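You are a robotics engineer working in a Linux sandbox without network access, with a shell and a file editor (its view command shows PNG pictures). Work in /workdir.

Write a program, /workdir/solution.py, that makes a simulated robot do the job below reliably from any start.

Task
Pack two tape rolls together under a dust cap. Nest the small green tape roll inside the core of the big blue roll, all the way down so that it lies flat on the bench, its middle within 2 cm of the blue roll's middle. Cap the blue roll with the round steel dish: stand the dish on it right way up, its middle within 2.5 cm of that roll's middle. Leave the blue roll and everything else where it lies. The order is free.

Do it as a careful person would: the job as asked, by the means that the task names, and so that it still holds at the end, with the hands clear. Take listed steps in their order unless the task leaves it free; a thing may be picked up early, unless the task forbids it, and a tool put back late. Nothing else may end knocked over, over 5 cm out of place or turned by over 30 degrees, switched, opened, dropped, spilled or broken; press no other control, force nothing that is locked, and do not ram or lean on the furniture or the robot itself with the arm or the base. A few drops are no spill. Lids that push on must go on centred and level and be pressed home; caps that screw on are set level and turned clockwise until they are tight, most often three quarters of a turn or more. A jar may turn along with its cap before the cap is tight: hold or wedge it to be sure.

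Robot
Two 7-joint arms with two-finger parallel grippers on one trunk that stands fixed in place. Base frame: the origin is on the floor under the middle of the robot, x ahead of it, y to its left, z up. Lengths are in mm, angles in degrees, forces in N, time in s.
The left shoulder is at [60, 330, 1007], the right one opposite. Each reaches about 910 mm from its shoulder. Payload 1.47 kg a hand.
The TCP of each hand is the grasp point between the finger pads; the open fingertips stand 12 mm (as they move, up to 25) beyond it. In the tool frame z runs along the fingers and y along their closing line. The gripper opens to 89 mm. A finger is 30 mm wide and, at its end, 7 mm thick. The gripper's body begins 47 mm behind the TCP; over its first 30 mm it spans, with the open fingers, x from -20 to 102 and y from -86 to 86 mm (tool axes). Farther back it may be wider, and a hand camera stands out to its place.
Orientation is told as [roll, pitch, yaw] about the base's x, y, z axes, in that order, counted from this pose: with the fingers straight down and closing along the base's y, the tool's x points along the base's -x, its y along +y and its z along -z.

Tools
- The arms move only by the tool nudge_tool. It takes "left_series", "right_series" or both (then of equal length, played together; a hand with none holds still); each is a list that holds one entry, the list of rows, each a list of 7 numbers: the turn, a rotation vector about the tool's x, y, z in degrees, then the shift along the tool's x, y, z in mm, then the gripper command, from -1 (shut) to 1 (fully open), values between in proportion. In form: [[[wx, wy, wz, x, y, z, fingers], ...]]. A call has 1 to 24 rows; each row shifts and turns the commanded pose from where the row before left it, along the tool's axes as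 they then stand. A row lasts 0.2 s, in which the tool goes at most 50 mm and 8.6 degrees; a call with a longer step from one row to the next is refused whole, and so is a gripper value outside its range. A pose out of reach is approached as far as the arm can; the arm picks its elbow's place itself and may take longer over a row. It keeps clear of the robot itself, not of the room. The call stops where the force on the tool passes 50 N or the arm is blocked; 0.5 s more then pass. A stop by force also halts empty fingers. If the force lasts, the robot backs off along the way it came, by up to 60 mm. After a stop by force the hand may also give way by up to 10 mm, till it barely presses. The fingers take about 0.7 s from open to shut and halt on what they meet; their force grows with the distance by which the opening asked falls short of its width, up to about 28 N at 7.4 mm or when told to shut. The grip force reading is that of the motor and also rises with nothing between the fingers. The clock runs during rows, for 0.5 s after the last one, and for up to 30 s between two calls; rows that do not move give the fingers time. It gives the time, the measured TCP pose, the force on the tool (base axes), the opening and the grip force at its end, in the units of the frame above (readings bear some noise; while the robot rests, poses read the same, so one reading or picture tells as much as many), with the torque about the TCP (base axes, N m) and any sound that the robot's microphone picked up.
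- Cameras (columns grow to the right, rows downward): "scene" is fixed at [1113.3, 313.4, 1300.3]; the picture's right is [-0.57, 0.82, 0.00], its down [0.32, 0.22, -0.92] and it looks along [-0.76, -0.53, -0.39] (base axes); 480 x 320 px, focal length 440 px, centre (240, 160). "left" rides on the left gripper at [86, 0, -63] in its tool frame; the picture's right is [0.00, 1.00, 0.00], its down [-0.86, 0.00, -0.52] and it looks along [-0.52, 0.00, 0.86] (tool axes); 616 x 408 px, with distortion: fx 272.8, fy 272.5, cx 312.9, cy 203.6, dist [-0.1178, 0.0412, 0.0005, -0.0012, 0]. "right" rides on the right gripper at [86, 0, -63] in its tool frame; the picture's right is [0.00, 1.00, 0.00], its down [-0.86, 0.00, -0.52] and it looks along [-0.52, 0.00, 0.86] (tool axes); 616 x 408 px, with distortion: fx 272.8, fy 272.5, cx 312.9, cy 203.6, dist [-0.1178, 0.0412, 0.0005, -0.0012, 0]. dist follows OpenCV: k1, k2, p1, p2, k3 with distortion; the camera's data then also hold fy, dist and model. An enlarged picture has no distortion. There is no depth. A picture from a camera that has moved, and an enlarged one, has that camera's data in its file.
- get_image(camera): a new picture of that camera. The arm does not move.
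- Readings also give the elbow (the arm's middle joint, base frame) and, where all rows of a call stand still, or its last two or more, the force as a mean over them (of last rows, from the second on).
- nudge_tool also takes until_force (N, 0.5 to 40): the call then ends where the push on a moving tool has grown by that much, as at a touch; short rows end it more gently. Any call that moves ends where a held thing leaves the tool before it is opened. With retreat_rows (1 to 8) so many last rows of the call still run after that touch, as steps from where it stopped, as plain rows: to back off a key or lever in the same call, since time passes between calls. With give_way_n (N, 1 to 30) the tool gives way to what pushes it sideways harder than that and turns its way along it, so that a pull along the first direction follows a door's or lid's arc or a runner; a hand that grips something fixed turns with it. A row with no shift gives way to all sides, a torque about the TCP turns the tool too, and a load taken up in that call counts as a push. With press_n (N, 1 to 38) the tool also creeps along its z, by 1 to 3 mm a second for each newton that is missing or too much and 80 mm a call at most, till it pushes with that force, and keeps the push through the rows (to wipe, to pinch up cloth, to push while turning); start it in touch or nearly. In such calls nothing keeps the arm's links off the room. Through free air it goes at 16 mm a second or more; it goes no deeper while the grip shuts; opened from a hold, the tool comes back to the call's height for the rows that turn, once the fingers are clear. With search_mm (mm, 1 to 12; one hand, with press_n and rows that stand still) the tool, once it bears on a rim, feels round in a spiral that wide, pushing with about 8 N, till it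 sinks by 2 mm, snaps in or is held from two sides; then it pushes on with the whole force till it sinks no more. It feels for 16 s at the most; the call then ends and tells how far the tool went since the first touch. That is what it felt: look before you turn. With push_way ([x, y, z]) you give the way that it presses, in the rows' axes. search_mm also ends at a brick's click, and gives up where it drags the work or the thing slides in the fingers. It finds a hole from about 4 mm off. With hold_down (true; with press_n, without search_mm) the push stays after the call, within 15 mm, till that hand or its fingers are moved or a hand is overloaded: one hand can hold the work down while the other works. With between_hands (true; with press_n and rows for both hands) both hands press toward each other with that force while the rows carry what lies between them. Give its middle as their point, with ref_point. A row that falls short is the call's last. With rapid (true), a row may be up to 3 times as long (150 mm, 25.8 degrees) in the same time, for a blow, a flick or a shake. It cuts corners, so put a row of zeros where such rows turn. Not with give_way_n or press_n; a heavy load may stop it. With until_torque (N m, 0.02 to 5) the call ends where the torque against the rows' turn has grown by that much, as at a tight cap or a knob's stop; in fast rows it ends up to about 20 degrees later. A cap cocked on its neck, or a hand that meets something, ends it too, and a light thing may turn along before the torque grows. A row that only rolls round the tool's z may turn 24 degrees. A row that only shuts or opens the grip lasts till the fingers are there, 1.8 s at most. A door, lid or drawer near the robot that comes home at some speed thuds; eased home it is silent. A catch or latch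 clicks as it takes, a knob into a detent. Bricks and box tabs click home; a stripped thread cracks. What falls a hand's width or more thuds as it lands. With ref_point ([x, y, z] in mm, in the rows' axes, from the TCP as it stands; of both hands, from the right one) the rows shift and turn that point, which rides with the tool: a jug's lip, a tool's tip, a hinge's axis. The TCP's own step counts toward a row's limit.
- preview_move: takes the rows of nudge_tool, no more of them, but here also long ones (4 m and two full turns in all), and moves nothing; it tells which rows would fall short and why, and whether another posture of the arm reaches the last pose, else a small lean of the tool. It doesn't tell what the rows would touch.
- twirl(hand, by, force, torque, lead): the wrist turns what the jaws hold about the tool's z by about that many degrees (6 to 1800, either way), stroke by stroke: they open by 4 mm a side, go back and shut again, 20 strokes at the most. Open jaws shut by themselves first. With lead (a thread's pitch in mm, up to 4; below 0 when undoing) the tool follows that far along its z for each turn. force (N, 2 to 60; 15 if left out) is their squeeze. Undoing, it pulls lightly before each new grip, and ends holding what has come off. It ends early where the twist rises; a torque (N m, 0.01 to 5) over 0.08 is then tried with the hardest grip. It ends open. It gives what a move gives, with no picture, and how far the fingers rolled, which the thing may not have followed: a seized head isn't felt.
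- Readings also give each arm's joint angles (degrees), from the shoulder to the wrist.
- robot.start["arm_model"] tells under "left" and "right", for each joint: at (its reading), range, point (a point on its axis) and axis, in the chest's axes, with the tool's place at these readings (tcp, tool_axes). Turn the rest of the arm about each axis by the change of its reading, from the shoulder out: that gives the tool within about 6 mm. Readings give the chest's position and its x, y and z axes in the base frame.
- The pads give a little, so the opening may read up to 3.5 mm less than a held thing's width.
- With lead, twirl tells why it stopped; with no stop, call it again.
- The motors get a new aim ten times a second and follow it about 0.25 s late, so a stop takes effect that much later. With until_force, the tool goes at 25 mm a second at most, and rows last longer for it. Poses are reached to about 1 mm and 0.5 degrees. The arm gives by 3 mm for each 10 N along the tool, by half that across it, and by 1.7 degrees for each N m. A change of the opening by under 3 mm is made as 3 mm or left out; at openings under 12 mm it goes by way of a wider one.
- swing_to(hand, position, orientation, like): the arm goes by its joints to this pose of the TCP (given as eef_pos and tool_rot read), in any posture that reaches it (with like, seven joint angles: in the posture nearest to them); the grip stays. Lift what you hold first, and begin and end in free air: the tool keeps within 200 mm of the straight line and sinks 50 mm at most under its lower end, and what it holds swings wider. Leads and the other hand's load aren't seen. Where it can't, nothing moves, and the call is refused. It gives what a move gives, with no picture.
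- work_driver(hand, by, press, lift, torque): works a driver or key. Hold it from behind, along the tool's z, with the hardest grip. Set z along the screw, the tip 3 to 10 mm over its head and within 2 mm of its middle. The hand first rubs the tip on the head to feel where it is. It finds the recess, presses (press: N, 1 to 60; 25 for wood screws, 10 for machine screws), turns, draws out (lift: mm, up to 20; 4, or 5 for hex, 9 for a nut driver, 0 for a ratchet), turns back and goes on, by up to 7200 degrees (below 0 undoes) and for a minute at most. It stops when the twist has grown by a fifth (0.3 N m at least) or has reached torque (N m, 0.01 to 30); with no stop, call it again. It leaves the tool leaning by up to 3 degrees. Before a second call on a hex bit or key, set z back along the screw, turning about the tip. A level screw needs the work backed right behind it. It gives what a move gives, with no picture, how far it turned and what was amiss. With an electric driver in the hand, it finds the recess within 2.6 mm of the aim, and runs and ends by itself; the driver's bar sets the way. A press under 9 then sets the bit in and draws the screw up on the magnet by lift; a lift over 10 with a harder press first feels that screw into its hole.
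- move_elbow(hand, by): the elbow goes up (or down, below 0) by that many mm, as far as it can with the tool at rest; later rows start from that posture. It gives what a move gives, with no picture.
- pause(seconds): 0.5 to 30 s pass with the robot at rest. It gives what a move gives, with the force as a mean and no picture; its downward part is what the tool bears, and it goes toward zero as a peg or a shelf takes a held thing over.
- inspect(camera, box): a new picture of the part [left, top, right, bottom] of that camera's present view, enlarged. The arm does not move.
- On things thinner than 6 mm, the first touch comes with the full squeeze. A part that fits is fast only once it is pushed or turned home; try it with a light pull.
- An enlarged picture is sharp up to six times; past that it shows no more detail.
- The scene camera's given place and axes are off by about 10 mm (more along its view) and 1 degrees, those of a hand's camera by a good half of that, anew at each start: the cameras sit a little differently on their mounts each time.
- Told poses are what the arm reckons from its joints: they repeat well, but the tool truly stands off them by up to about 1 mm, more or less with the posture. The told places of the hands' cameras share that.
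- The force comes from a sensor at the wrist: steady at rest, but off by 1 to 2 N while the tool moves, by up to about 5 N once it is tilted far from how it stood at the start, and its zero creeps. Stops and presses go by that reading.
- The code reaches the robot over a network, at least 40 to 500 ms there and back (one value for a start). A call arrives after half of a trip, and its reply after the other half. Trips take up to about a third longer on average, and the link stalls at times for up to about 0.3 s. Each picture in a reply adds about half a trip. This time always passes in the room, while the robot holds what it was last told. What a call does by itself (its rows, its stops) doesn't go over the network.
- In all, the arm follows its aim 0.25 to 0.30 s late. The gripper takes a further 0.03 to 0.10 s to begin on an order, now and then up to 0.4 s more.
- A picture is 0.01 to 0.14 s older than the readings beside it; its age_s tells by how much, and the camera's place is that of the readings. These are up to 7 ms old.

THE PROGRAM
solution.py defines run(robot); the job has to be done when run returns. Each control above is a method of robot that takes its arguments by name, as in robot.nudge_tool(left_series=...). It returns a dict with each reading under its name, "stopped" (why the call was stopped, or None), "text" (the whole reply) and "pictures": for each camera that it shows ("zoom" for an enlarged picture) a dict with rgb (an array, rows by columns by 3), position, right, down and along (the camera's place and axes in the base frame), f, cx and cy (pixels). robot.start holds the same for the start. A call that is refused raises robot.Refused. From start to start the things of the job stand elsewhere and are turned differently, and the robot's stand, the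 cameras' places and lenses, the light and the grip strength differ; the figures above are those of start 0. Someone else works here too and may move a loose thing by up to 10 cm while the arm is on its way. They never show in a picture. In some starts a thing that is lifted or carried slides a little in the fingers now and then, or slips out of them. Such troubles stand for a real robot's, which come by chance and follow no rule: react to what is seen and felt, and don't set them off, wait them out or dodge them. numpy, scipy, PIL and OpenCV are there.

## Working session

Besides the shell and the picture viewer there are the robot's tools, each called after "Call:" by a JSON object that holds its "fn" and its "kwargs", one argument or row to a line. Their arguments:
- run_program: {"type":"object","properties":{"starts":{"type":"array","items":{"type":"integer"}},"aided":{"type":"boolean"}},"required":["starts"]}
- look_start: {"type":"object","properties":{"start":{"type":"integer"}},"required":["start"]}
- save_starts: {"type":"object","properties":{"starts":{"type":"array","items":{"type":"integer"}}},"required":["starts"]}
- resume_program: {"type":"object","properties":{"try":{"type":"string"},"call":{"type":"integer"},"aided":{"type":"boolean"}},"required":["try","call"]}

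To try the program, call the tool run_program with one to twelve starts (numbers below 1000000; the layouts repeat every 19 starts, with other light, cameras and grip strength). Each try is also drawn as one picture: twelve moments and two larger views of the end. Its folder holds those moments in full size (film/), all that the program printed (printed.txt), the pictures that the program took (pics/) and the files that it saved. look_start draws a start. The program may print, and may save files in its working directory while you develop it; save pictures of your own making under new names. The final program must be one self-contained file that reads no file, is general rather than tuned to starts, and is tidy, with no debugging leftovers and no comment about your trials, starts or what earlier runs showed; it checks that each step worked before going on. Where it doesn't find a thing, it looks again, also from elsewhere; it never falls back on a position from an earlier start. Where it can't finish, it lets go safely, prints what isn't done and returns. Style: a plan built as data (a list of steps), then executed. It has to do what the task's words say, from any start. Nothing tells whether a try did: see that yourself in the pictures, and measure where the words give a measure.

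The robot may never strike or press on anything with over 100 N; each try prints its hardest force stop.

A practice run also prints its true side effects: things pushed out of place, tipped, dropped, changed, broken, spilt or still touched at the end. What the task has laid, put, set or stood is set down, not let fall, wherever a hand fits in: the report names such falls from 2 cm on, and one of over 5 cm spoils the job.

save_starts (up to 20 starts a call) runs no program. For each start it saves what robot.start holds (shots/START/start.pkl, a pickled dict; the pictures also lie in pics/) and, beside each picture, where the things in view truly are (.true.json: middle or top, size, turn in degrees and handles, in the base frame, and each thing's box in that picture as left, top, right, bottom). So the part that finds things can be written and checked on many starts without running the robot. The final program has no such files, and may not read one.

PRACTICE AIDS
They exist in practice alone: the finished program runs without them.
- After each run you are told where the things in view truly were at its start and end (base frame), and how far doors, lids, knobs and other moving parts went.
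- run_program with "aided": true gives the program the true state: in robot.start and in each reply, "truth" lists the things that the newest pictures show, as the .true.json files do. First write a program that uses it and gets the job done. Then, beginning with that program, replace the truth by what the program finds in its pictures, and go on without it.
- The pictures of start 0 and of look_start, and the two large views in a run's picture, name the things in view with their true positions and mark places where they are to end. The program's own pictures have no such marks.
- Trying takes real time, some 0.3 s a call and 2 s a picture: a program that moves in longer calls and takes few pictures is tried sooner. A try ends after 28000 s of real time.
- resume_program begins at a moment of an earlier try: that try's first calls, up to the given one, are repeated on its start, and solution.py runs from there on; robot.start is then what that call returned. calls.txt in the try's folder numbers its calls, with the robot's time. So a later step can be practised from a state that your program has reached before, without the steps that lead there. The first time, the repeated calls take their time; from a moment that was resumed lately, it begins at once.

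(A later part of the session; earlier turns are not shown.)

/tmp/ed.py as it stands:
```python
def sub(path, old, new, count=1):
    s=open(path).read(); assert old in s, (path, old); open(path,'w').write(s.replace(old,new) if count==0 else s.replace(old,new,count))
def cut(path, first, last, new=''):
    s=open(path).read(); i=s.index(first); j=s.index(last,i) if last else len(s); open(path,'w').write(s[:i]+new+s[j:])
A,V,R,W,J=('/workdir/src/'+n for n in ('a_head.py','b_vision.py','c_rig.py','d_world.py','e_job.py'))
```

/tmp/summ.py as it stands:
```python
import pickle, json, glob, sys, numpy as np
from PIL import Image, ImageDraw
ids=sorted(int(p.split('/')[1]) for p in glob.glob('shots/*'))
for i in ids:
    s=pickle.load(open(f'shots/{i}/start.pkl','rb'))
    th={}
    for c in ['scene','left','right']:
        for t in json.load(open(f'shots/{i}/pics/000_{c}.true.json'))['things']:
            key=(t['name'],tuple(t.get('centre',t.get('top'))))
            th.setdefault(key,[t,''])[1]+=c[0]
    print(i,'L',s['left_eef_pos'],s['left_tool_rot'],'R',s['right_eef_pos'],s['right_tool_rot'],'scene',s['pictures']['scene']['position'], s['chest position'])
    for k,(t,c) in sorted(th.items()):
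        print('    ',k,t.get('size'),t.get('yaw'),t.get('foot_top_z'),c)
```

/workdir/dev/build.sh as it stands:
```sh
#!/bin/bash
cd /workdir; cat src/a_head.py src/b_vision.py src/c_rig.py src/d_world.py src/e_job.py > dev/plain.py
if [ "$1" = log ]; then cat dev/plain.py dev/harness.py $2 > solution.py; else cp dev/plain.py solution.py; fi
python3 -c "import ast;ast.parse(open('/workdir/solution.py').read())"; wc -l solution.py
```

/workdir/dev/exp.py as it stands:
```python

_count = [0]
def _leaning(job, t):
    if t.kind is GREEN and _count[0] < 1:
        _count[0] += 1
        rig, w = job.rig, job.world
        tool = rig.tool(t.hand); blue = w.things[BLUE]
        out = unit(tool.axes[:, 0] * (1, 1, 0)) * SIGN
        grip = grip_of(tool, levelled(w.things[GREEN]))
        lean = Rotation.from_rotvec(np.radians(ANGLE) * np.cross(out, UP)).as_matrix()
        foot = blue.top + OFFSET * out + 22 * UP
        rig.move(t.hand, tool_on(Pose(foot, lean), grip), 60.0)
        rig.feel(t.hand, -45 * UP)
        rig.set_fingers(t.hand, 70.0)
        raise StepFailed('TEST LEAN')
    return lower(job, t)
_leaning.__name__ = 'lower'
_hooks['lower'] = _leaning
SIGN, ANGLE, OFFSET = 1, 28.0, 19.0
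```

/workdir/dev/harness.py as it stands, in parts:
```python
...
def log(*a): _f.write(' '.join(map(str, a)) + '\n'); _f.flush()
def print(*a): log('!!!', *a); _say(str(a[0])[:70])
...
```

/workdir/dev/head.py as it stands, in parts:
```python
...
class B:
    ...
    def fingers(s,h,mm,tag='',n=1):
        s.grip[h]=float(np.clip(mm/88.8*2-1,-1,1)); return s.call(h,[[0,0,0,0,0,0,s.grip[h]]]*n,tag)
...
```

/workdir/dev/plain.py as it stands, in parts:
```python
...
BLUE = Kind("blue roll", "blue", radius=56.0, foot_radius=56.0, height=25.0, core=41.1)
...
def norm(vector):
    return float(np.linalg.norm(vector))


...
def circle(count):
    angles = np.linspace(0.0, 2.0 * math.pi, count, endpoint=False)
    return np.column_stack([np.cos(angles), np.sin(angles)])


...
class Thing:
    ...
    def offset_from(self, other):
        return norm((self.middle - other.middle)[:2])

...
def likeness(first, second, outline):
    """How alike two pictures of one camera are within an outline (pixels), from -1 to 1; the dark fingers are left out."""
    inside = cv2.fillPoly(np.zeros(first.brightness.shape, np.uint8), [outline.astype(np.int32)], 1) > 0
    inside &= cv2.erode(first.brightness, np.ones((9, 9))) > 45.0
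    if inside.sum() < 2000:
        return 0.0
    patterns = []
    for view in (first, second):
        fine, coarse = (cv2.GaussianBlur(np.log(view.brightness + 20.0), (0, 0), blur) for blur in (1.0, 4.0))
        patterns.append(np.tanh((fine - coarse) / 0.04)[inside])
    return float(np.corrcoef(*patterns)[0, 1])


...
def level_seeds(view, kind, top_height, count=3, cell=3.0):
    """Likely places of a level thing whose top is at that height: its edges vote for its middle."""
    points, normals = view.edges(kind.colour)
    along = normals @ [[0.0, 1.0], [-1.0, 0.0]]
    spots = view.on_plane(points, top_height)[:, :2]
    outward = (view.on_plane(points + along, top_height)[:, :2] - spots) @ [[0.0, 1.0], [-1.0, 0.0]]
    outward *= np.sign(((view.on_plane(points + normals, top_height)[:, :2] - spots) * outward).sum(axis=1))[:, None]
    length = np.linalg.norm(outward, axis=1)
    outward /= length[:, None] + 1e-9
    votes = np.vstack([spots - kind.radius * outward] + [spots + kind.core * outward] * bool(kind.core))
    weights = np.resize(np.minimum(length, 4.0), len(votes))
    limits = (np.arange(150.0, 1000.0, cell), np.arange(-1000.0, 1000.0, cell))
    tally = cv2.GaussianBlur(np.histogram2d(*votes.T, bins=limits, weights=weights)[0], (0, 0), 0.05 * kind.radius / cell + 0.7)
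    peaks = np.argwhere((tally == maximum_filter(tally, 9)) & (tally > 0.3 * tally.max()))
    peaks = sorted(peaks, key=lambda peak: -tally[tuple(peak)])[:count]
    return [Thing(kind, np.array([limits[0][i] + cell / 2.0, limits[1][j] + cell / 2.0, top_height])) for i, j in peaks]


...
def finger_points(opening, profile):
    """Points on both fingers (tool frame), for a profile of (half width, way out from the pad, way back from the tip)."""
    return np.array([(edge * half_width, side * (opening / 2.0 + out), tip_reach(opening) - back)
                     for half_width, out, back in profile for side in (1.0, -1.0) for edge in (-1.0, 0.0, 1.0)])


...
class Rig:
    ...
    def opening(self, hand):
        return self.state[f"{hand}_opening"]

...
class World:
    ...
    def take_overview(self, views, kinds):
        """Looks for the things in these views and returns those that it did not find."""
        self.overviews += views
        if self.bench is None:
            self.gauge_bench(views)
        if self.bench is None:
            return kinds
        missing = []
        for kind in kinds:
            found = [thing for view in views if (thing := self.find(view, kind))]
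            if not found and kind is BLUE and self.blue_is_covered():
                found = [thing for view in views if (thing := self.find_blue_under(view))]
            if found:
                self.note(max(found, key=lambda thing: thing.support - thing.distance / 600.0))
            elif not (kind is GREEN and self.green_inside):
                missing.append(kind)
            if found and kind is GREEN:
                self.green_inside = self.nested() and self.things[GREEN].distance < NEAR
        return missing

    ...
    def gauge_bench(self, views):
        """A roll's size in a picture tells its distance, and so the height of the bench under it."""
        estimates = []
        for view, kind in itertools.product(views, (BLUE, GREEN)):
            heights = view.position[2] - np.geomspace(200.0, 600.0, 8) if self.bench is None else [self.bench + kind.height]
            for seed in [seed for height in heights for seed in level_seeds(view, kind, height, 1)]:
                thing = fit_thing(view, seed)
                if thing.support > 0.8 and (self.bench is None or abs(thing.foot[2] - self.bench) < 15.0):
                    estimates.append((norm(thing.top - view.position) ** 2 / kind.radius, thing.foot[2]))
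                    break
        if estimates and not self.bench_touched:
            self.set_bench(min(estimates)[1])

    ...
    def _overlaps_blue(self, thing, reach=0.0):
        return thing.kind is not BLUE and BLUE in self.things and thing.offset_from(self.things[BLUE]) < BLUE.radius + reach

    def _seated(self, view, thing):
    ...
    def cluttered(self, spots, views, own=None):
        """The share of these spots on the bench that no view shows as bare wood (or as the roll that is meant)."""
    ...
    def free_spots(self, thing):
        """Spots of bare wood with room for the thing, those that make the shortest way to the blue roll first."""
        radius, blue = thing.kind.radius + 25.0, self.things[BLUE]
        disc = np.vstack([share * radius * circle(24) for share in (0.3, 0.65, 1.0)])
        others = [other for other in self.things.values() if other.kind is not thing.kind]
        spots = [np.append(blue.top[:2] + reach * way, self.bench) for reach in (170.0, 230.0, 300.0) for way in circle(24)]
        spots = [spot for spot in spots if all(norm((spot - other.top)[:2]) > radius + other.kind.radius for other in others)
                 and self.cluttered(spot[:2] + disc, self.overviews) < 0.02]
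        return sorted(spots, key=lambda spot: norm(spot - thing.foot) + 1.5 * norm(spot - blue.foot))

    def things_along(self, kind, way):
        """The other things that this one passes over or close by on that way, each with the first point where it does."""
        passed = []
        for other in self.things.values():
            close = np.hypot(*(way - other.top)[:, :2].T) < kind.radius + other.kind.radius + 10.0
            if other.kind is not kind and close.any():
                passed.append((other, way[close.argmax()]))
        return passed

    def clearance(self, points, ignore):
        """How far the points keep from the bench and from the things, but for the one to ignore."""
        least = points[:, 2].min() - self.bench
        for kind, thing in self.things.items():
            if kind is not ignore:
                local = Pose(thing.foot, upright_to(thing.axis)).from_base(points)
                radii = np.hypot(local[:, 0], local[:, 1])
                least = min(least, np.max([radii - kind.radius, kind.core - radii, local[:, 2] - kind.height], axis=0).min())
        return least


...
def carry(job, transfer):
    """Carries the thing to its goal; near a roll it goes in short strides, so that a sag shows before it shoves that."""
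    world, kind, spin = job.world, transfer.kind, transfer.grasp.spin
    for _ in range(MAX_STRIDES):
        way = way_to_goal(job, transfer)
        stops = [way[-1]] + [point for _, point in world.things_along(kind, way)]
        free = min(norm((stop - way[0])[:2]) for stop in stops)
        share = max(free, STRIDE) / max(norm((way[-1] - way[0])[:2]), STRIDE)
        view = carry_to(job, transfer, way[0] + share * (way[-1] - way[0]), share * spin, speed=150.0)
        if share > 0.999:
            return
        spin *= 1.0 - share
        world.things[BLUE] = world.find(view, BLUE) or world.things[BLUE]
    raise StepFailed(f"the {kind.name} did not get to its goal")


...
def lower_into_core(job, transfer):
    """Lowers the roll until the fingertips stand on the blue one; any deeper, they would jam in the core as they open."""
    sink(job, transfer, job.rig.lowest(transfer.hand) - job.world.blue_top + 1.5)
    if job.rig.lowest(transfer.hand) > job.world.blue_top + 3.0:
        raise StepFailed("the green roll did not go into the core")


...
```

```bash
cd /workdir; cat > /tmp/e2.py <<'E'
exec(open('/tmp/ed.py').read())
sub(V,'''"""How alike two pictures of one camera are within an outline (pixels), from -1 to 1; the dark fingers are left out."""''',
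'''"""How alike two pictures of one camera are within an outline (pixels), from -1 to 1, leaving out the fingers."""''')
sub(V,'''    tally = cv2.GaussianBlur(np.histogram2d(*votes.T, bins=limits, weights=weights)[0], (0, 0), 0.05 * kind.radius / cell + 0.7)
''','''    tally = np.histogram2d(*votes.T, bins=limits, weights=weights)[0]
    tally = cv2.GaussianBlur(tally, (0, 0), 0.05 * kind.radius / cell + 0.7)
''')
sub(R,'''"""Points on both fingers (tool frame), for a profile of (half width, way out from the pad, way back from the tip)."""''',
'''"""Points on both fingers (tool frame), for a profile of (half width, out from the pad, back from the tip)."""''')
sub(W,'''            heights = view.position[2] - np.geomspace(200.0, 600.0, 8) if self.bench is None else [self.bench + kind.height]
''','''            if self.bench is None:
                heights = view.position[2] - np.geomspace(200.0, 600.0, 8)
            else:
                heights = [self.bench + kind.height]
''')
sub(W,'''        return thing.kind is not BLUE and BLUE in self.things and thing.offset_from(self.things[BLUE]) < BLUE.radius + reach
''','''        blue = self.things.get(BLUE)
        return bool(blue) and thing.kind is not BLUE and thing.offset_from(blue) < BLUE.radius + reach
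''')
cut(W,'''        spots = [np.append(blue.top[:2] + reach * way''','''        return sorted(spots, key''','''        spots = [np.append(blue.top[:2] + reach * way, self.bench)
                 for reach in (170.0, 230.0, 300.0) for way in circle(24)]
        spots = [spot for spot in spots
                 if all(norm((spot - other.top)[:2]) > radius + other.kind.radius for other in others)
                 and self.cluttered(spot[:2] + disc, self.overviews) < 0.02]
''')
sub(W,'''"""The other things that this one passes over or close by on that way, each with the first point where it does."""''',
'''"""The things that this one passes over or close by on that way, each with the first point where it does."""''')
sub(W,'''                least = min(least, np.max([radii - kind.radius, kind.core - radii, local[:, 2] - kind.height], axis=0).min())
''','''                gaps = np.max([radii - kind.radius, kind.core - radii, local[:, 2] - kind.height], axis=0)
                least = min(least, gaps.min())
''')
sub(J,'''"""Carries the thing to its goal; near a roll it goes in short strides, so that a sag shows before it shoves that."""''',
'''"""Carries the thing to its goal; near a roll in short strides, so that a sag shows before it shoves the roll."""''')
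sub(J,'''"""Lowers the roll until the fingertips stand on the blue one; any deeper, they would jam in the core as they open."""''',
'''"""Lowers the roll until the fingertips stand on the blue one; deeper, they would jam in the core on opening."""''')
E
python3 /tmp/e2.py; awk 'length>120{print FILENAME":"FNR": "length": "$0}' src/*.py; cat dev/exp_drop.py; (cat dev/exp_drop.py; echo "KIND, DISTS = GREEN, [(58,80),(40,54)]") > dev/exp.py; dev/build.sh log dev/exp.py
```

```text
_count = [0]
def _dropping(real):
    def step(job, t):
        if t.kind is KIND and _count[0] < len(DISTS) and t.spot is None:
            seed = int(abs(job.rig.robot.start['right_eef_pos'][1] * 10 + job.world.things[BLUE].top[0] // 20)) + _count[0]
            rng = np.random.default_rng(seed); d = rng.uniform(*DISTS[_count[0]]); a = rng.uniform(0, 6.28); _count[0] += 1
            if KIND is DISH or d > 60: a = rng.uniform(0.3, 1.9) * (1 if KIND is DISH else -1)
            log('DROP', round(d), round(math.degrees(a)))
            job.rig.move(t.hand, job.rig.tool(t.hand).shifted(np.array([d * math.cos(a), d * math.sin(a), 0]) - (job.world.things[KIND].top - job.world.things[BLUE].top) * (1, 1, 0)), 100.0)
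            job.rig._play(t.hand, [[0.0] * 6 + [t.handling.release_opening / 44.4 - 1]] * 2)
            job.rig._play(t.hand, [[0.0] * 6 + [-1.0]])
            raise StepFailed('TEST DROP')
        return real(job, t)
    step.__name__ = real.__name__
    return step
_hooks['lower'] = _dropping(lower); _hooks['lower_into_core'] = _dropping(lower_into_core)
1438 solution.py
```

Call:
{"fn": "run_program", "kwargs": {
  "starts": [49,50,51],
  "aided": true
}}

```text
start 49: the program ran to its end; ended at 132 s after 127 calls; force stops 0; side effects: none; picture: runs/027_start49/film.png
truly, at the start (base frame, mm): insulating tape middle [481.0, -154.0, 869.0], turned -17.0 degrees; bench front top [570.0, 125.0, 860.0], turned -90.0 degrees; parts dish middle [505.0, 75.0, 881.0], turned 93.0 degrees; masking tape middle [651.0, 48.0, 872.0], turned -90.0 degrees; insulating tape middle [610.0, -278.0, 869.0], turned -90.0 degrees
truly, at the end (base frame, mm): bench front top [570.0, 125.0, 860.0], turned -90.0 degrees; parts dish middle [650.0, 47.0, 906.0], turned 93.0 degrees; masking tape middle [652.0, 47.0, 872.0], turned -90.0 degrees; insulating tape middle [610.0, -278.0, 869.0], turned -90.0 degrees
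truly, parts that move: transmitter switch turns from -12 (shut) to 12 (open) degrees: -12 at the start, -12 to -12 on the way, -12 at the end; aileron trim knob turns from -90 (shut) to 90 (open) degrees: -0 at the start, -0 to -0 on the way, -0 at the end; flap lever turns from -25 (shut) to 25 (open) degrees: -25 at the start, -25 to -25 on the way, -25 at the end; aileron stick turns from 0 (shut) to 25 (open) degrees: 0 at the start, 0 to 0 on the way, 0 at the end; servo horn turns from -62 (shut) to 62 (open) degrees: 20 at the start, 20 to 20 on the way, 20 at the end; tester switch turns from -12 (shut) to 12 (open) degrees: -12 at the start, -12 to -12 on the way, -12 at the end; tweezers prong turns from 0 (shut) to 5 (open) degrees: -0 at the start, -0 to -0 on the way, -0 at the end
Setback: the left hand fell short by 9 mm and 0 degrees.
Setback: TEST DROP.

start 50: the program ran to its end; ended at 141 s after 126 calls; force stops 0; side effects: none; picture: runs/027_start50/film.png
truly, at the start (base frame, mm): insulating tape middle [472.0, -135.0, 869.0], turned 98.0 degrees; bench front top [520.0, 125.0, 860.0], turned -90.0 degrees; parts dish middle [484.0, 383.0, 881.0], turned 25.0 degrees; masking tape middle [434.0, -14.0, 872.0], turned -90.0 degrees; insulating tape middle [560.0, -164.0, 869.0], turned -90.0 degrees; battery plug middle [716.0, 326.0, 894.0], turned -90.0 degrees; flight battery middle [716.0, 362.0, 876.0], turned -90.0 degrees; transmitter switch middle [729.0, -145.0, 905.0], turned to -12.0 degrees (shut -12.0, open 12.0); black battery lead middle [748.0, 216.0, 871.0]; red battery lead middle [751.0, 223.0, 871.0]; flight controller middle [763.0, 212.0, 869.0], turned 46.0 degrees; aileron trim knob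 middle [732.0, -255.0, 910.0], turned to -0.0 degrees (shut -90.0, open 90.0); yellow data tail middle [785.0, 186.0, 895.0]; teal data tail middle [785.0, 184.0, 893.0]; long black supply lead middle [754.0, 370.0, 863.0]; long red supply lead middle [756.0, 365.0, 863.0]
truly, at the end (base frame, mm): bench front top [520.0, 125.0, 860.0], turned -90.0 degrees; parts dish middle [433.0, -15.0, 906.0], turned 24.0 degrees; masking tape middle [434.0, -15.0, 872.0], turned -90.0 degrees; servo horn middle [719.0, -412.0, 901.0], turned to 20.0 degrees (shut -62.0, open 62.0); black test servo middle [715.0, -400.0, 879.0], turned -90.0 degrees; test servo lead middle [714.0, -482.0, 861.0]; battery plug middle [716.0, 326.0, 894.0], turned -90.0 degrees; flight battery middle [716.0, 362.0, 876.0], turned -90.0 degrees; bench scale tare button middle [689.0, -670.0, 879.0], slid to -0.0 (shut 0.0, open 2.0); insulating tape middle [560.0, -164.0, 869.0], turned -90.0 degrees
truly, parts that move: transmitter switch turns from -12 (shut) to 12 (open) degrees: -12 at the start, -12 to -12 on the way, -12 at the end; aileron trim knob turns from -90 (shut) to 90 (open) degrees: -0 at the start, -0 to -0 on the way, -0 at the end; servo horn turns from -62 (shut) to 62 (open) degrees: 20 at the start, 20 to 20 on the way, 20 at the end; flap lever turns from -25 (shut) to 25 (open) degrees: -25 at the start, -25 to -25 on the way, -25 at the end; aileron stick turns from 0 (shut) to 25 (open) degrees: 0 at the start, 0 to 0 on the way, 0 at the end; bench scale tare button slides from 0 (shut) to 2 (open) mm: -0 at the start, -0 to -0 on the way, -0 at the end
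Setback: TEST DROP.
Setback: TEST DROP.

start 51: the program ran to its end; ended at 114 s after 123 calls; force stops 0; side effects: none; picture: runs/027_start51/film.png
truly, at the start (base frame, mm): insulating tape middle [572.0, -192.0, 869.0], turned -50.0 degrees; bench front top [620.0, 175.0, 860.0], turned -90.0 degrees; parts dish middle [645.0, 335.0, 881.0], turned -38.0 degrees; masking tape middle [559.0, -28.0, 872.0], turned -90.0 degrees; insulating tape middle [660.0, -155.0, 869.0], turned -90.0 degrees
truly, at the end (base frame, mm): bench front top [620.0, 175.0, 860.0], turned -90.0 degrees; parts dish middle [558.0, -28.0, 906.0], turned -38.0 degrees; masking tape middle [558.0, -29.0, 872.0], turned -90.0 degrees
truly, parts that move: aileron trim knob turns from -90 (shut) to 90 (open) degrees: -0 at the start, -0 to -0 on the way, -0 at the end; transmitter switch turns from -12 (shut) to 12 (open) degrees: -12 at the start, -12 to -12 on the way, -12 at the end; servo horn turns from -62 (shut) to 62 (open) degrees: 20 at the start, 20 to 20 on the way, 20 at the end; aileron stick turns from 0 (shut) to 25 (open) degrees: 0 at the start, 0 to 0 on the way, 0 at the end; flap lever turns from -25 (shut) to 25 (open) degrees: -25 at the start, -25 to -25 on the way, -25 at the end; tester switch turns from -12 (shut) to 12 (open) degrees: -12 at the start, -12 to -12 on the way, -12 at the end; tester knob turns from -120 (shut) to 120 (open) degrees: -0 at the start, -0 to -0 on the way, -0 at the end; tweezers prong turns from 0 (shut) to 5 (open) degrees: -0 at the start, -0 to -0 on the way, -0 at the end
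Setback: TEST DROP.
Setback: TEST DROP.
```

```bash
cd /workdir; python3 dev/summ.py 027; grep -B8 "fell short" runs/027_start49/out.txt | cut -c1-220; (cat dev/exp_drop.py; echo "KIND, DISTS = DISH, [(25,60),(60,110)]") > dev/exp.py; dev/build.sh log dev/exp.py
```

```text
  49 g 3mm z869 s 2mm z906 bmove 1 F6 lg b59.9 >59.4 gdrop36 gdrop36 !Setback: the left hand fell short by lg b59.4 >59.4 gdrop38 gdrop25 gdrop25 !Setback: TEST DROP. lg b59.4 >59.4 gdrop17 ld b59.4 slow0
  50 g 1mm z869 s 1mm z906 bmove 1 F4 lg b60.8 >59.3 gdrop38 gdrop13 gdrop0 !Setback: TEST DROP. lg b59.3 >59.3 gdrop38 gdrop13 gdrop0 !Setback: TEST DROP. lg b59.3 >59.3 gdrop17 ld b59.3 slow0
  51 g 2mm z869 s 1mm z906 bmove 1 F5 rg b60.8 >60.2 gdrop37 gdrop13 gdrop0 !Setback: TEST DROP. rg b60.2 >60.2 gdrop37 gdrop25 gdrop25 !Setback: TEST DROP. rg b60.2 >60.2 gdrop17 ld b60.2 slow0
> align left green roll
   27 pic left
   = cpu 0.1 bench 859.4 | s [ 4.6 -1.8 -0.8] t0 s0.89 | b [-0.1  0.  -0.1] t0 s0.67 | g [-0.5  0.4 -0.6] t0 s0.92
> lower_into_core left green roll
DROP 63 -44
   28 nudge t 30.1 l [688.5, 9.7, 923.0] [0, 0, 30] F [-0.2, -0.1, -0.4] o 60.5 26.6 s[505,75,881] b[651,48,872] g[689,10,905] ['left hand out of reach, approached as far as the arm can: row 5 (row 5: the arm is stret
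   29 nudge t 31.2 l [688.7, 9.8, 923.7] [0, 0, 30] F [-0.4, 0.2, -0.5] o 60.5 26.4 s[505,75,881] b[651,48,872] g[689,10,905] ['left hand out of reach, approached as far as the arm can: row 1 (row 1: the arm is stret
   = cpu 0.0 bench 859.4 | s [ 4.6 -1.8 -0.8] t0 s0.89 | b [-0.1  0.  -0.1] t0 s0.67 | g [-38.5  38.4   0.4] t0 s0.92
!!! Setback: the left hand fell short by 9 mm and 0 degrees.
1438 solution.py
```

Call:
{"fn": "run_program", "kwargs": {
  "starts": [52,53,54],
  "aided": true
}}

```text
start 52: the program ran to its end; ended at 204 s after 152 calls; force stops 0; side effects: none; picture: runs/028_start52/film.png
truly, at the start (base frame, mm): insulating tape middle [683.0, -353.0, 869.0], turned 154.0 degrees; bench front top [570.0, 175.0, 860.0], turned -90.0 degrees; parts dish middle [573.0, 319.0, 881.0], turned -137.0 degrees; masking tape middle [504.0, -14.0, 872.0], turned -90.0 degrees; vice jaw middle [449.0, -880.0, 930.0], slid to 0.0 (shut 0.0, open 80.0); vice screw bar middle [375.0, -880.0, 906.0], turned to 0.0 degrees (shut 0.0, open -200.0)
truly, at the end (base frame, mm): insulating tape middle [485.0, -49.0, 869.0], turned 168.0 degrees; bench front top [570.0, 175.0, 860.0], turned -90.0 degrees; parts dish middle [480.0, -50.0, 906.0], turned 149.0 degrees; masking tape middle [481.0, -50.0, 872.0], turned -111.0 degrees; insulating tape middle [566.0, -300.0, 869.0], turned -90.0 degrees
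truly, parts that move: vice jaw slides from 0 (shut) to 80 (open) mm: 0 at the start, 0 to 0 on the way, 0 at the end; vice screw bar turns from 0 (shut) to -200 (open) degrees: 0 at the start, 0 to 0 on the way, 0 at the end; servo horn turns from -62 (shut) to 62 (open) degrees: 20 at the start, 20 to 20 on the way, 20 at the end; aileron trim knob turns from -90 (shut) to 90 (open) degrees: -0 at the start, -0 to -0 on the way, -0 at the end; tester knob turns from -120 (shut) to 120 (open) degrees: -0 at the start, -0 to -0 on the way, -0 at the end; tester switch turns from -12 (shut) to 12 (open) degrees: -12 at the start, -12 to -12 on the way, -12 at the end; aileron stick turns from 0 (shut) to 25 (open) degrees: 0 at the start, 0 to 0 on the way, 0 at the end; transmitter switch turns from -12 (shut) to 12 (open) degrees: -12 at the start, -12 to -12 on the way, -12 at the end
Setback: TEST DROP.
Setback: TEST DROP.
Setback: the dish has been moved.

start 53: the program ran to its end; ended at 199 s after 172 calls; force stops 0; side effects: none; picture: runs/028_start53/film.png
truly, at the start (base frame, mm): insulating tape middle [532.0, -217.0, 869.0], turned -138.0 degrees; bench front top [570.0, 125.0, 860.0], turned -90.0 degrees; parts dish middle [594.0, 157.0, 881.0], turned 16.0 degrees; masking tape middle [646.0, -121.0, 872.0], turned -90.0 degrees; insulating tape middle [610.0, -306.0, 869.0], turned -90.0 degrees
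truly, at the end (base frame, mm): bench front top [570.0, 125.0, 860.0], turned -90.0 degrees; parts dish middle [647.0, -113.0, 906.0], turned -10.0 degrees; masking tape middle [645.0, -112.0, 872.0], turned -88.0 degrees; insulating tape middle [610.0, -306.0, 869.0], turned -90.0 degrees
truly, parts that move: aileron trim knob turns from -90 (shut) to 90 (open) degrees: -0 at the start, -0 to -0 on the way, -0 at the end; transmitter switch turns from -12 (shut) to 12 (open) degrees: -12 at the start, -12 to -12 on the way, -12 at the end; flap lever turns from -25 (shut) to 25 (open) degrees: -25 at the start, -25 to -25 on the way, -25 at the end; aileron stick turns from 0 (shut) to 25 (open) degrees: 0 at the start, 0 to 0 on the way, 0 at the end; servo horn turns from -62 (shut) to 62 (open) degrees: 20 at the start, 20 to 20 on the way, 20 at the end; tester switch turns from -12 (shut) to 12 (open) degrees: -12 at the start, -12 to -12 on the way, -12 at the end; tester knob turns from -120 (shut) to 120 (open) degrees: -0 at the start, -0 to -0 on the way, -0 at the end
Setback: TEST DROP.
Setback: the dish is not held.
Setback: TEST DROP.

start 54: the program ran to its end; ended at 196 s after 151 calls; force stops 0; side effects: none; picture: runs/028_start54/film.png
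truly, at the start (base frame, mm): insulating tape middle [482.0, -252.0, 869.0], turned -31.0 degrees; bench front top [570.0, 175.0, 860.0], turned -90.0 degrees; parts dish middle [536.0, 233.0, 881.0], turned -157.0 degrees; masking tape middle [608.0, -202.0, 872.0], turned -90.0 degrees; transmitter switch middle [779.0, -95.0, 905.0], turned to -12.0 degrees (shut -12.0, open 12.0)
truly, at the end (base frame, mm): bench front top [570.0, 175.0, 860.0], turned -90.0 degrees; parts dish middle [603.0, -206.0, 906.0], turned -165.0 degrees; masking tape middle [603.0, -205.0, 872.0], turned -93.0 degrees; insulating tape middle [610.0, -450.0, 869.0], turned -90.0 degrees
truly, parts that move: transmitter switch turns from -12 (shut) to 12 (open) degrees: -12 at the start, -12 to -12 on the way, -12 at the end; aileron trim knob turns from -90 (shut) to 90 (open) degrees: -0 at the start, -0 to -0 on the way, -0 at the end; servo horn turns from -62 (shut) to 62 (open) degrees: 20 at the start, 20 to 20 on the way, 20 at the end; aileron stick turns from 0 (shut) to 25 (open) degrees: 0 at the start, 0 to 0 on the way, 0 at the end; flap lever turns from -25 (shut) to 25 (open) degrees: -25 at the start, -25 to -25 on the way, -25 at the end; tester switch turns from -12 (shut) to 12 (open) degrees: -12 at the start, -12 to -12 on the way, -12 at the end; tester knob turns from -120 (shut) to 120 (open) degrees: -0 at the start, -0 to -0 on the way, -0 at the end; tweezers prong turns from 0 (shut) to 5 (open) degrees: -0 at the start, -0 to -0 on the way, -0 at the end
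Setback: TEST DROP.
Setback: TEST DROP.
```

```bash
cd /workdir; python3 dev/summ.py 028; python3 - <<'E'
import re
prev=None; step=''
for l in open('/workdir/runs/028_start52/out.txt'):
    if l.startswith('>'): step=l.strip()
    if l.startswith(('DROP','!!!')): print(l.strip())
    m=re.search(r'b\[(-?\d+),(-?\d+),(\d+)\]',l)
    if m and ' t ' in l:
        b=tuple(map(int,m.groups()))
        if prev and max(abs(x-y) for x,y in zip(b,prev))>1: print(step,'|',l.strip()[:170])
        prev=b
E
```

```text
  52 g 1mm z869 s 1mm z906 bmove 43 F3 rg b61.8 >60.8 gdrop17 ld b60.8 slow21/1 slow0/6 slow1/5 !Setback: TEST DROP. ld b60.8 slow22/2 slow-9/25 slow-8/26 !Setback: TEST DROP. ld b60.8 !Setback: the dish has been moved. rd b60.8 slow0
  53 g 0mm z869 s 2mm z906 bmove 9 F3 rg b59.3 >60.3 gdrop17 rd b60.3 slow19/1 slow0 slow1/2 !Setback: TEST DROP. ld b60.3 li/18 !Setback: the dish is not held. rd b60.3 slow19/1 slow-10/24 slow17/3 !Setback: TEST DROP. ld b60.3 slow0
  54 g 1mm z869 s 1mm z906 bmove 6 F3 rg b61.6 >60.1 gdrop18 rd b60.1 slow18/1 slow0 slow0/2 !Setback: TEST DROP. ld b60.1 slow18/1 slow-7/29 slow-1/14 !Setback: TEST DROP. rd b60.1 slow0
DROP 58 64
> lower left dish | 61 nudge t 83.4 l [478.3, 89.8, 943.3] [-20, 0, 45] F [-0.1, -0.4, -0.4] o 5.2 27.2 s[530,33,907]/5 b[506,-19,872] g[503,-14,869]
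!!! Setback: TEST DROP.
DROP 63 53
> lower left dish | 103 nudge t 139.1 l [494.4, 81.3, 945.5] [-20, 0, 45] F [0.2, -0.5, -0.1] o 24.1 0.0 s[556,39,897]/25 b[505,-23,872] g[504,-16,869]
> lower left dish | 104 nudge t 140.3 l [494.3, 81.3, 945.3] [-20, 0, 45] F [0.2, -0.2, -0.1] o 0.0 22.6 s[550,1,898]/26 b[487,-43,872] g[493,-38,869]
!!! Setback: TEST DROP.
> hover left dish | 116 nudge t 161.7 l [499.1, 61.7, 965.8] [-8, 23, 63] F [0.4, -0.4, -0.3] o 28.1 0.1 s[618,-29,882]/1 b[480,-50,872] g[485,-49,869]
!!! Setback: the dish has been moved.
```

```bash
cd /workdir; cat > dev/exp.py <<'E'

_best = best_transfer; _denied = set()
def best_transfer(arms, world, kind, spot=None):
    if spot is None and kind not in _denied:
        _denied.add(kind); return None
    return _best(arms, world, kind, spot)
E
dev/build.sh log dev/exp.py
```

```text
1426 solution.py
```

Call:
{"fn": "run_program", "kwargs": {
  "starts": [55,62,75],
  "aided": true
}}

```text
start 55: the program ran to its end; ended at 117 s after 102 calls; force stops 0; side effects: none; picture: runs/029_start55/film.png
truly, at the start (base frame, mm): insulating tape middle [574.0, -236.0, 869.0], turned 142.0 degrees; bench front top [620.0, 175.0, 860.0], turned -90.0 degrees; parts dish middle [674.0, 304.0, 881.0], turned -2.0 degrees; masking tape middle [596.0, -104.0, 872.0], turned -90.0 degrees
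truly, at the end (base frame, mm): bench front top [620.0, 175.0, 860.0], turned -90.0 degrees; parts dish middle [595.0, -104.0, 906.0], turned -2.0 degrees; masking tape middle [596.0, -104.0, 872.0], turned -90.0 degrees; insulating tape middle [660.0, -376.0, 869.0], turned -90.0 degrees
truly, parts that move: aileron trim knob turns from -90 (shut) to 90 (open) degrees: -0 at the start, -0 to -0 on the way, -0 at the end; servo horn turns from -62 (shut) to 62 (open) degrees: 20 at the start, 20 to 20 on the way, 20 at the end; transmitter switch turns from -12 (shut) to 12 (open) degrees: -12 at the start, -12 to -12 on the way, -12 at the end; aileron stick turns from 0 (shut) to 25 (open) degrees: 0 at the start, 0 to 0 on the way, 0 at the end; flap lever turns from -25 (shut) to 25 (open) degrees: -25 at the start, -25 to -25 on the way, -25 at the end; tester switch turns from -12 (shut) to 12 (open) degrees: -12 at the start, -12 to -12 on the way, -12 at the end; tester knob turns from -120 (shut) to 120 (open) degrees: -0 at the start, -0 to -0 on the way, -0 at the end

start 62: the program ran to its end; ended at 88 s after 78 calls; force stops 0; side effects: none; picture: runs/029_start62/film.png
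truly, at the start (base frame, mm): insulating tape middle [561.0, -284.0, 869.0], turned -113.0 degrees; bench front top [620.0, 225.0, 860.0], turned -90.0 degrees; parts dish middle [604.0, 192.0, 881.0], turned -103.0 degrees; masking tape middle [682.0, -10.0, 872.0], turned -90.0 degrees; insulating tape middle [660.0, -328.0, 869.0], turned -90.0 degrees
truly, at the end (base frame, mm): insulating tape middle [681.0, -10.0, 869.0], turned -86.0 degrees; bench front top [620.0, 225.0, 860.0], turned -90.0 degrees; parts dish middle [682.0, -11.0, 906.0], turned -103.0 degrees; masking tape middle [683.0, -10.0, 872.0], turned -90.0 degrees; insulating tape middle [660.0, -328.0, 869.0], turned -90.0 degrees; vice screw bar middle [425.0, -830.0, 906.0], turned to 0.0 degrees (shut 0.0, open -200.0); vice jaw middle [499.0, -830.0, 930.0], slid to 0.0 (shut 0.0, open 80.0)
truly, parts that move: servo horn turns from -62 (shut) to 62 (open) degrees: 20 at the start, 20 to 20 on the way, 20 at the end; aileron trim knob turns from -90 (shut) to 90 (open) degrees: -0 at the start, -0 to -0 on the way, -0 at the end; aileron stick turns from 0 (shut) to 25 (open) degrees: 0 at the start, 0 to 0 on the way, 0 at the end; transmitter switch turns from -12 (shut) to 12 (open) degrees: -12 at the start, -12 to -12 on the way, -12 at the end; tester knob turns from -120 (shut) to 120 (open) degrees: -0 at the start, -0 to -0 on the way, -0 at the end; tester switch turns from -12 (shut) to 12 (open) degrees: -12 at the start, -12 to -12 on the way, -12 at the end; bench scale tare button slides from 0 (shut) to 2 (open) mm: -0 at the start, -0 to -0 on the way, -0 at the end; flap lever turns from -25 (shut) to 25 (open) degrees: -25 at the start, -25 to -25 on the way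, -25 at the end
Setback: the green roll has been moved.

start 75: the program ran to its end; ended at 123 s after 101 calls; force stops 0; side effects: none; picture: runs/029_start75/film.png
truly, at the start (base frame, mm): insulating tape middle [593.0, -457.0, 869.0], turned -57.0 degrees; bench front top [620.0, 175.0, 860.0], turned -90.0 degrees; parts dish middle [649.0, 166.0, 881.0], turned 115.0 degrees; masking tape middle [685.0, -5.0, 872.0], turned -90.0 degrees; insulating tape middle [660.0, -363.0, 869.0], turned -90.0 degrees; aileron trim knob middle [832.0, -205.0, 910.0], turned to -0.0 degrees (shut -90.0, open 90.0); servo horn middle [819.0, -362.0, 901.0], turned to 20.0 degrees (shut -62.0, open 62.0)
truly, at the end (base frame, mm): bench front top [620.0, 175.0, 860.0], turned -90.0 degrees; parts dish middle [683.0, -5.0, 906.0], turned 115.0 degrees; masking tape middle [685.0, -5.0, 872.0], turned -90.0 degrees; insulating tape middle [660.0, -363.0, 869.0], turned -90.0 degrees
truly, parts that move: aileron trim knob turns from -90 (shut) to 90 (open) degrees: -0 at the start, -0 to -0 on the way, -0 at the end; servo horn turns from -62 (shut) to 62 (open) degrees: 20 at the start, 20 to 20 on the way, 20 at the end; bench scale tare button slides from 0 (shut) to 2 (open) mm: -0 at the start, -0 to -0 on the way, -0 at the end; tester knob turns from -120 (shut) to 120 (open) degrees: -0 at the start, -0 to -0 on the way, -0 at the end; tester switch turns from -12 (shut) to 12 (open) degrees: -12 at the start, -12 to -12 on the way, -12 at the end; aileron stick turns from 0 (shut) to 25 (open) degrees: 0 at the start, 0 to 0 on the way, 0 at the end; transmitter switch turns from -12 (shut) to 12 (open) degrees: -12 at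 the start, -12 to -12 on the way, -12 at the end; vice jaw slides from 0 (shut) to 80 (open) mm: 0 at the start, 0 to 0 on the way, 0 at the end
```

```bash
cd /workdir; python3 dev/summ.py 029; dev/build.sh; grep -c "log(\|truth\|pickle" solution.py; tail -5 solution.py; md5sum solution.py
```

```text
  55 g 0mm z869 s 1mm z906 bmove 0 F3 rg b59.8 >59.6 gdrop1 rg b59.6 >59.6 gdrop17 ld b59.6 slow-25 rd b59.6 slow0
  62 g 1mm z869 s 1mm z906 bmove 1 F4 rg b61.0 !Setback: the green roll has been mov rg b61.3 >60.5 gdrop17 rd b60.5 slow0
  75 g 4mm z869 s 2mm z906 bmove 0 F3 rg b61.7 >61.3 gdrop1 rg b61.3 >61.3 gdrop17 rd b61.3 slow-25 ld b61.3 slow0
1365 solution.py
4
            park(job, hand)
    if not job.world.green_inside:
        print("Not done: the green roll is not nested in the blue roll.")
    if not job.world.capped():
        print("Not done: the dish does not cap the blue roll.")
b9a35fdb747fa2d056d0f4dc7c168064  solution.py
```

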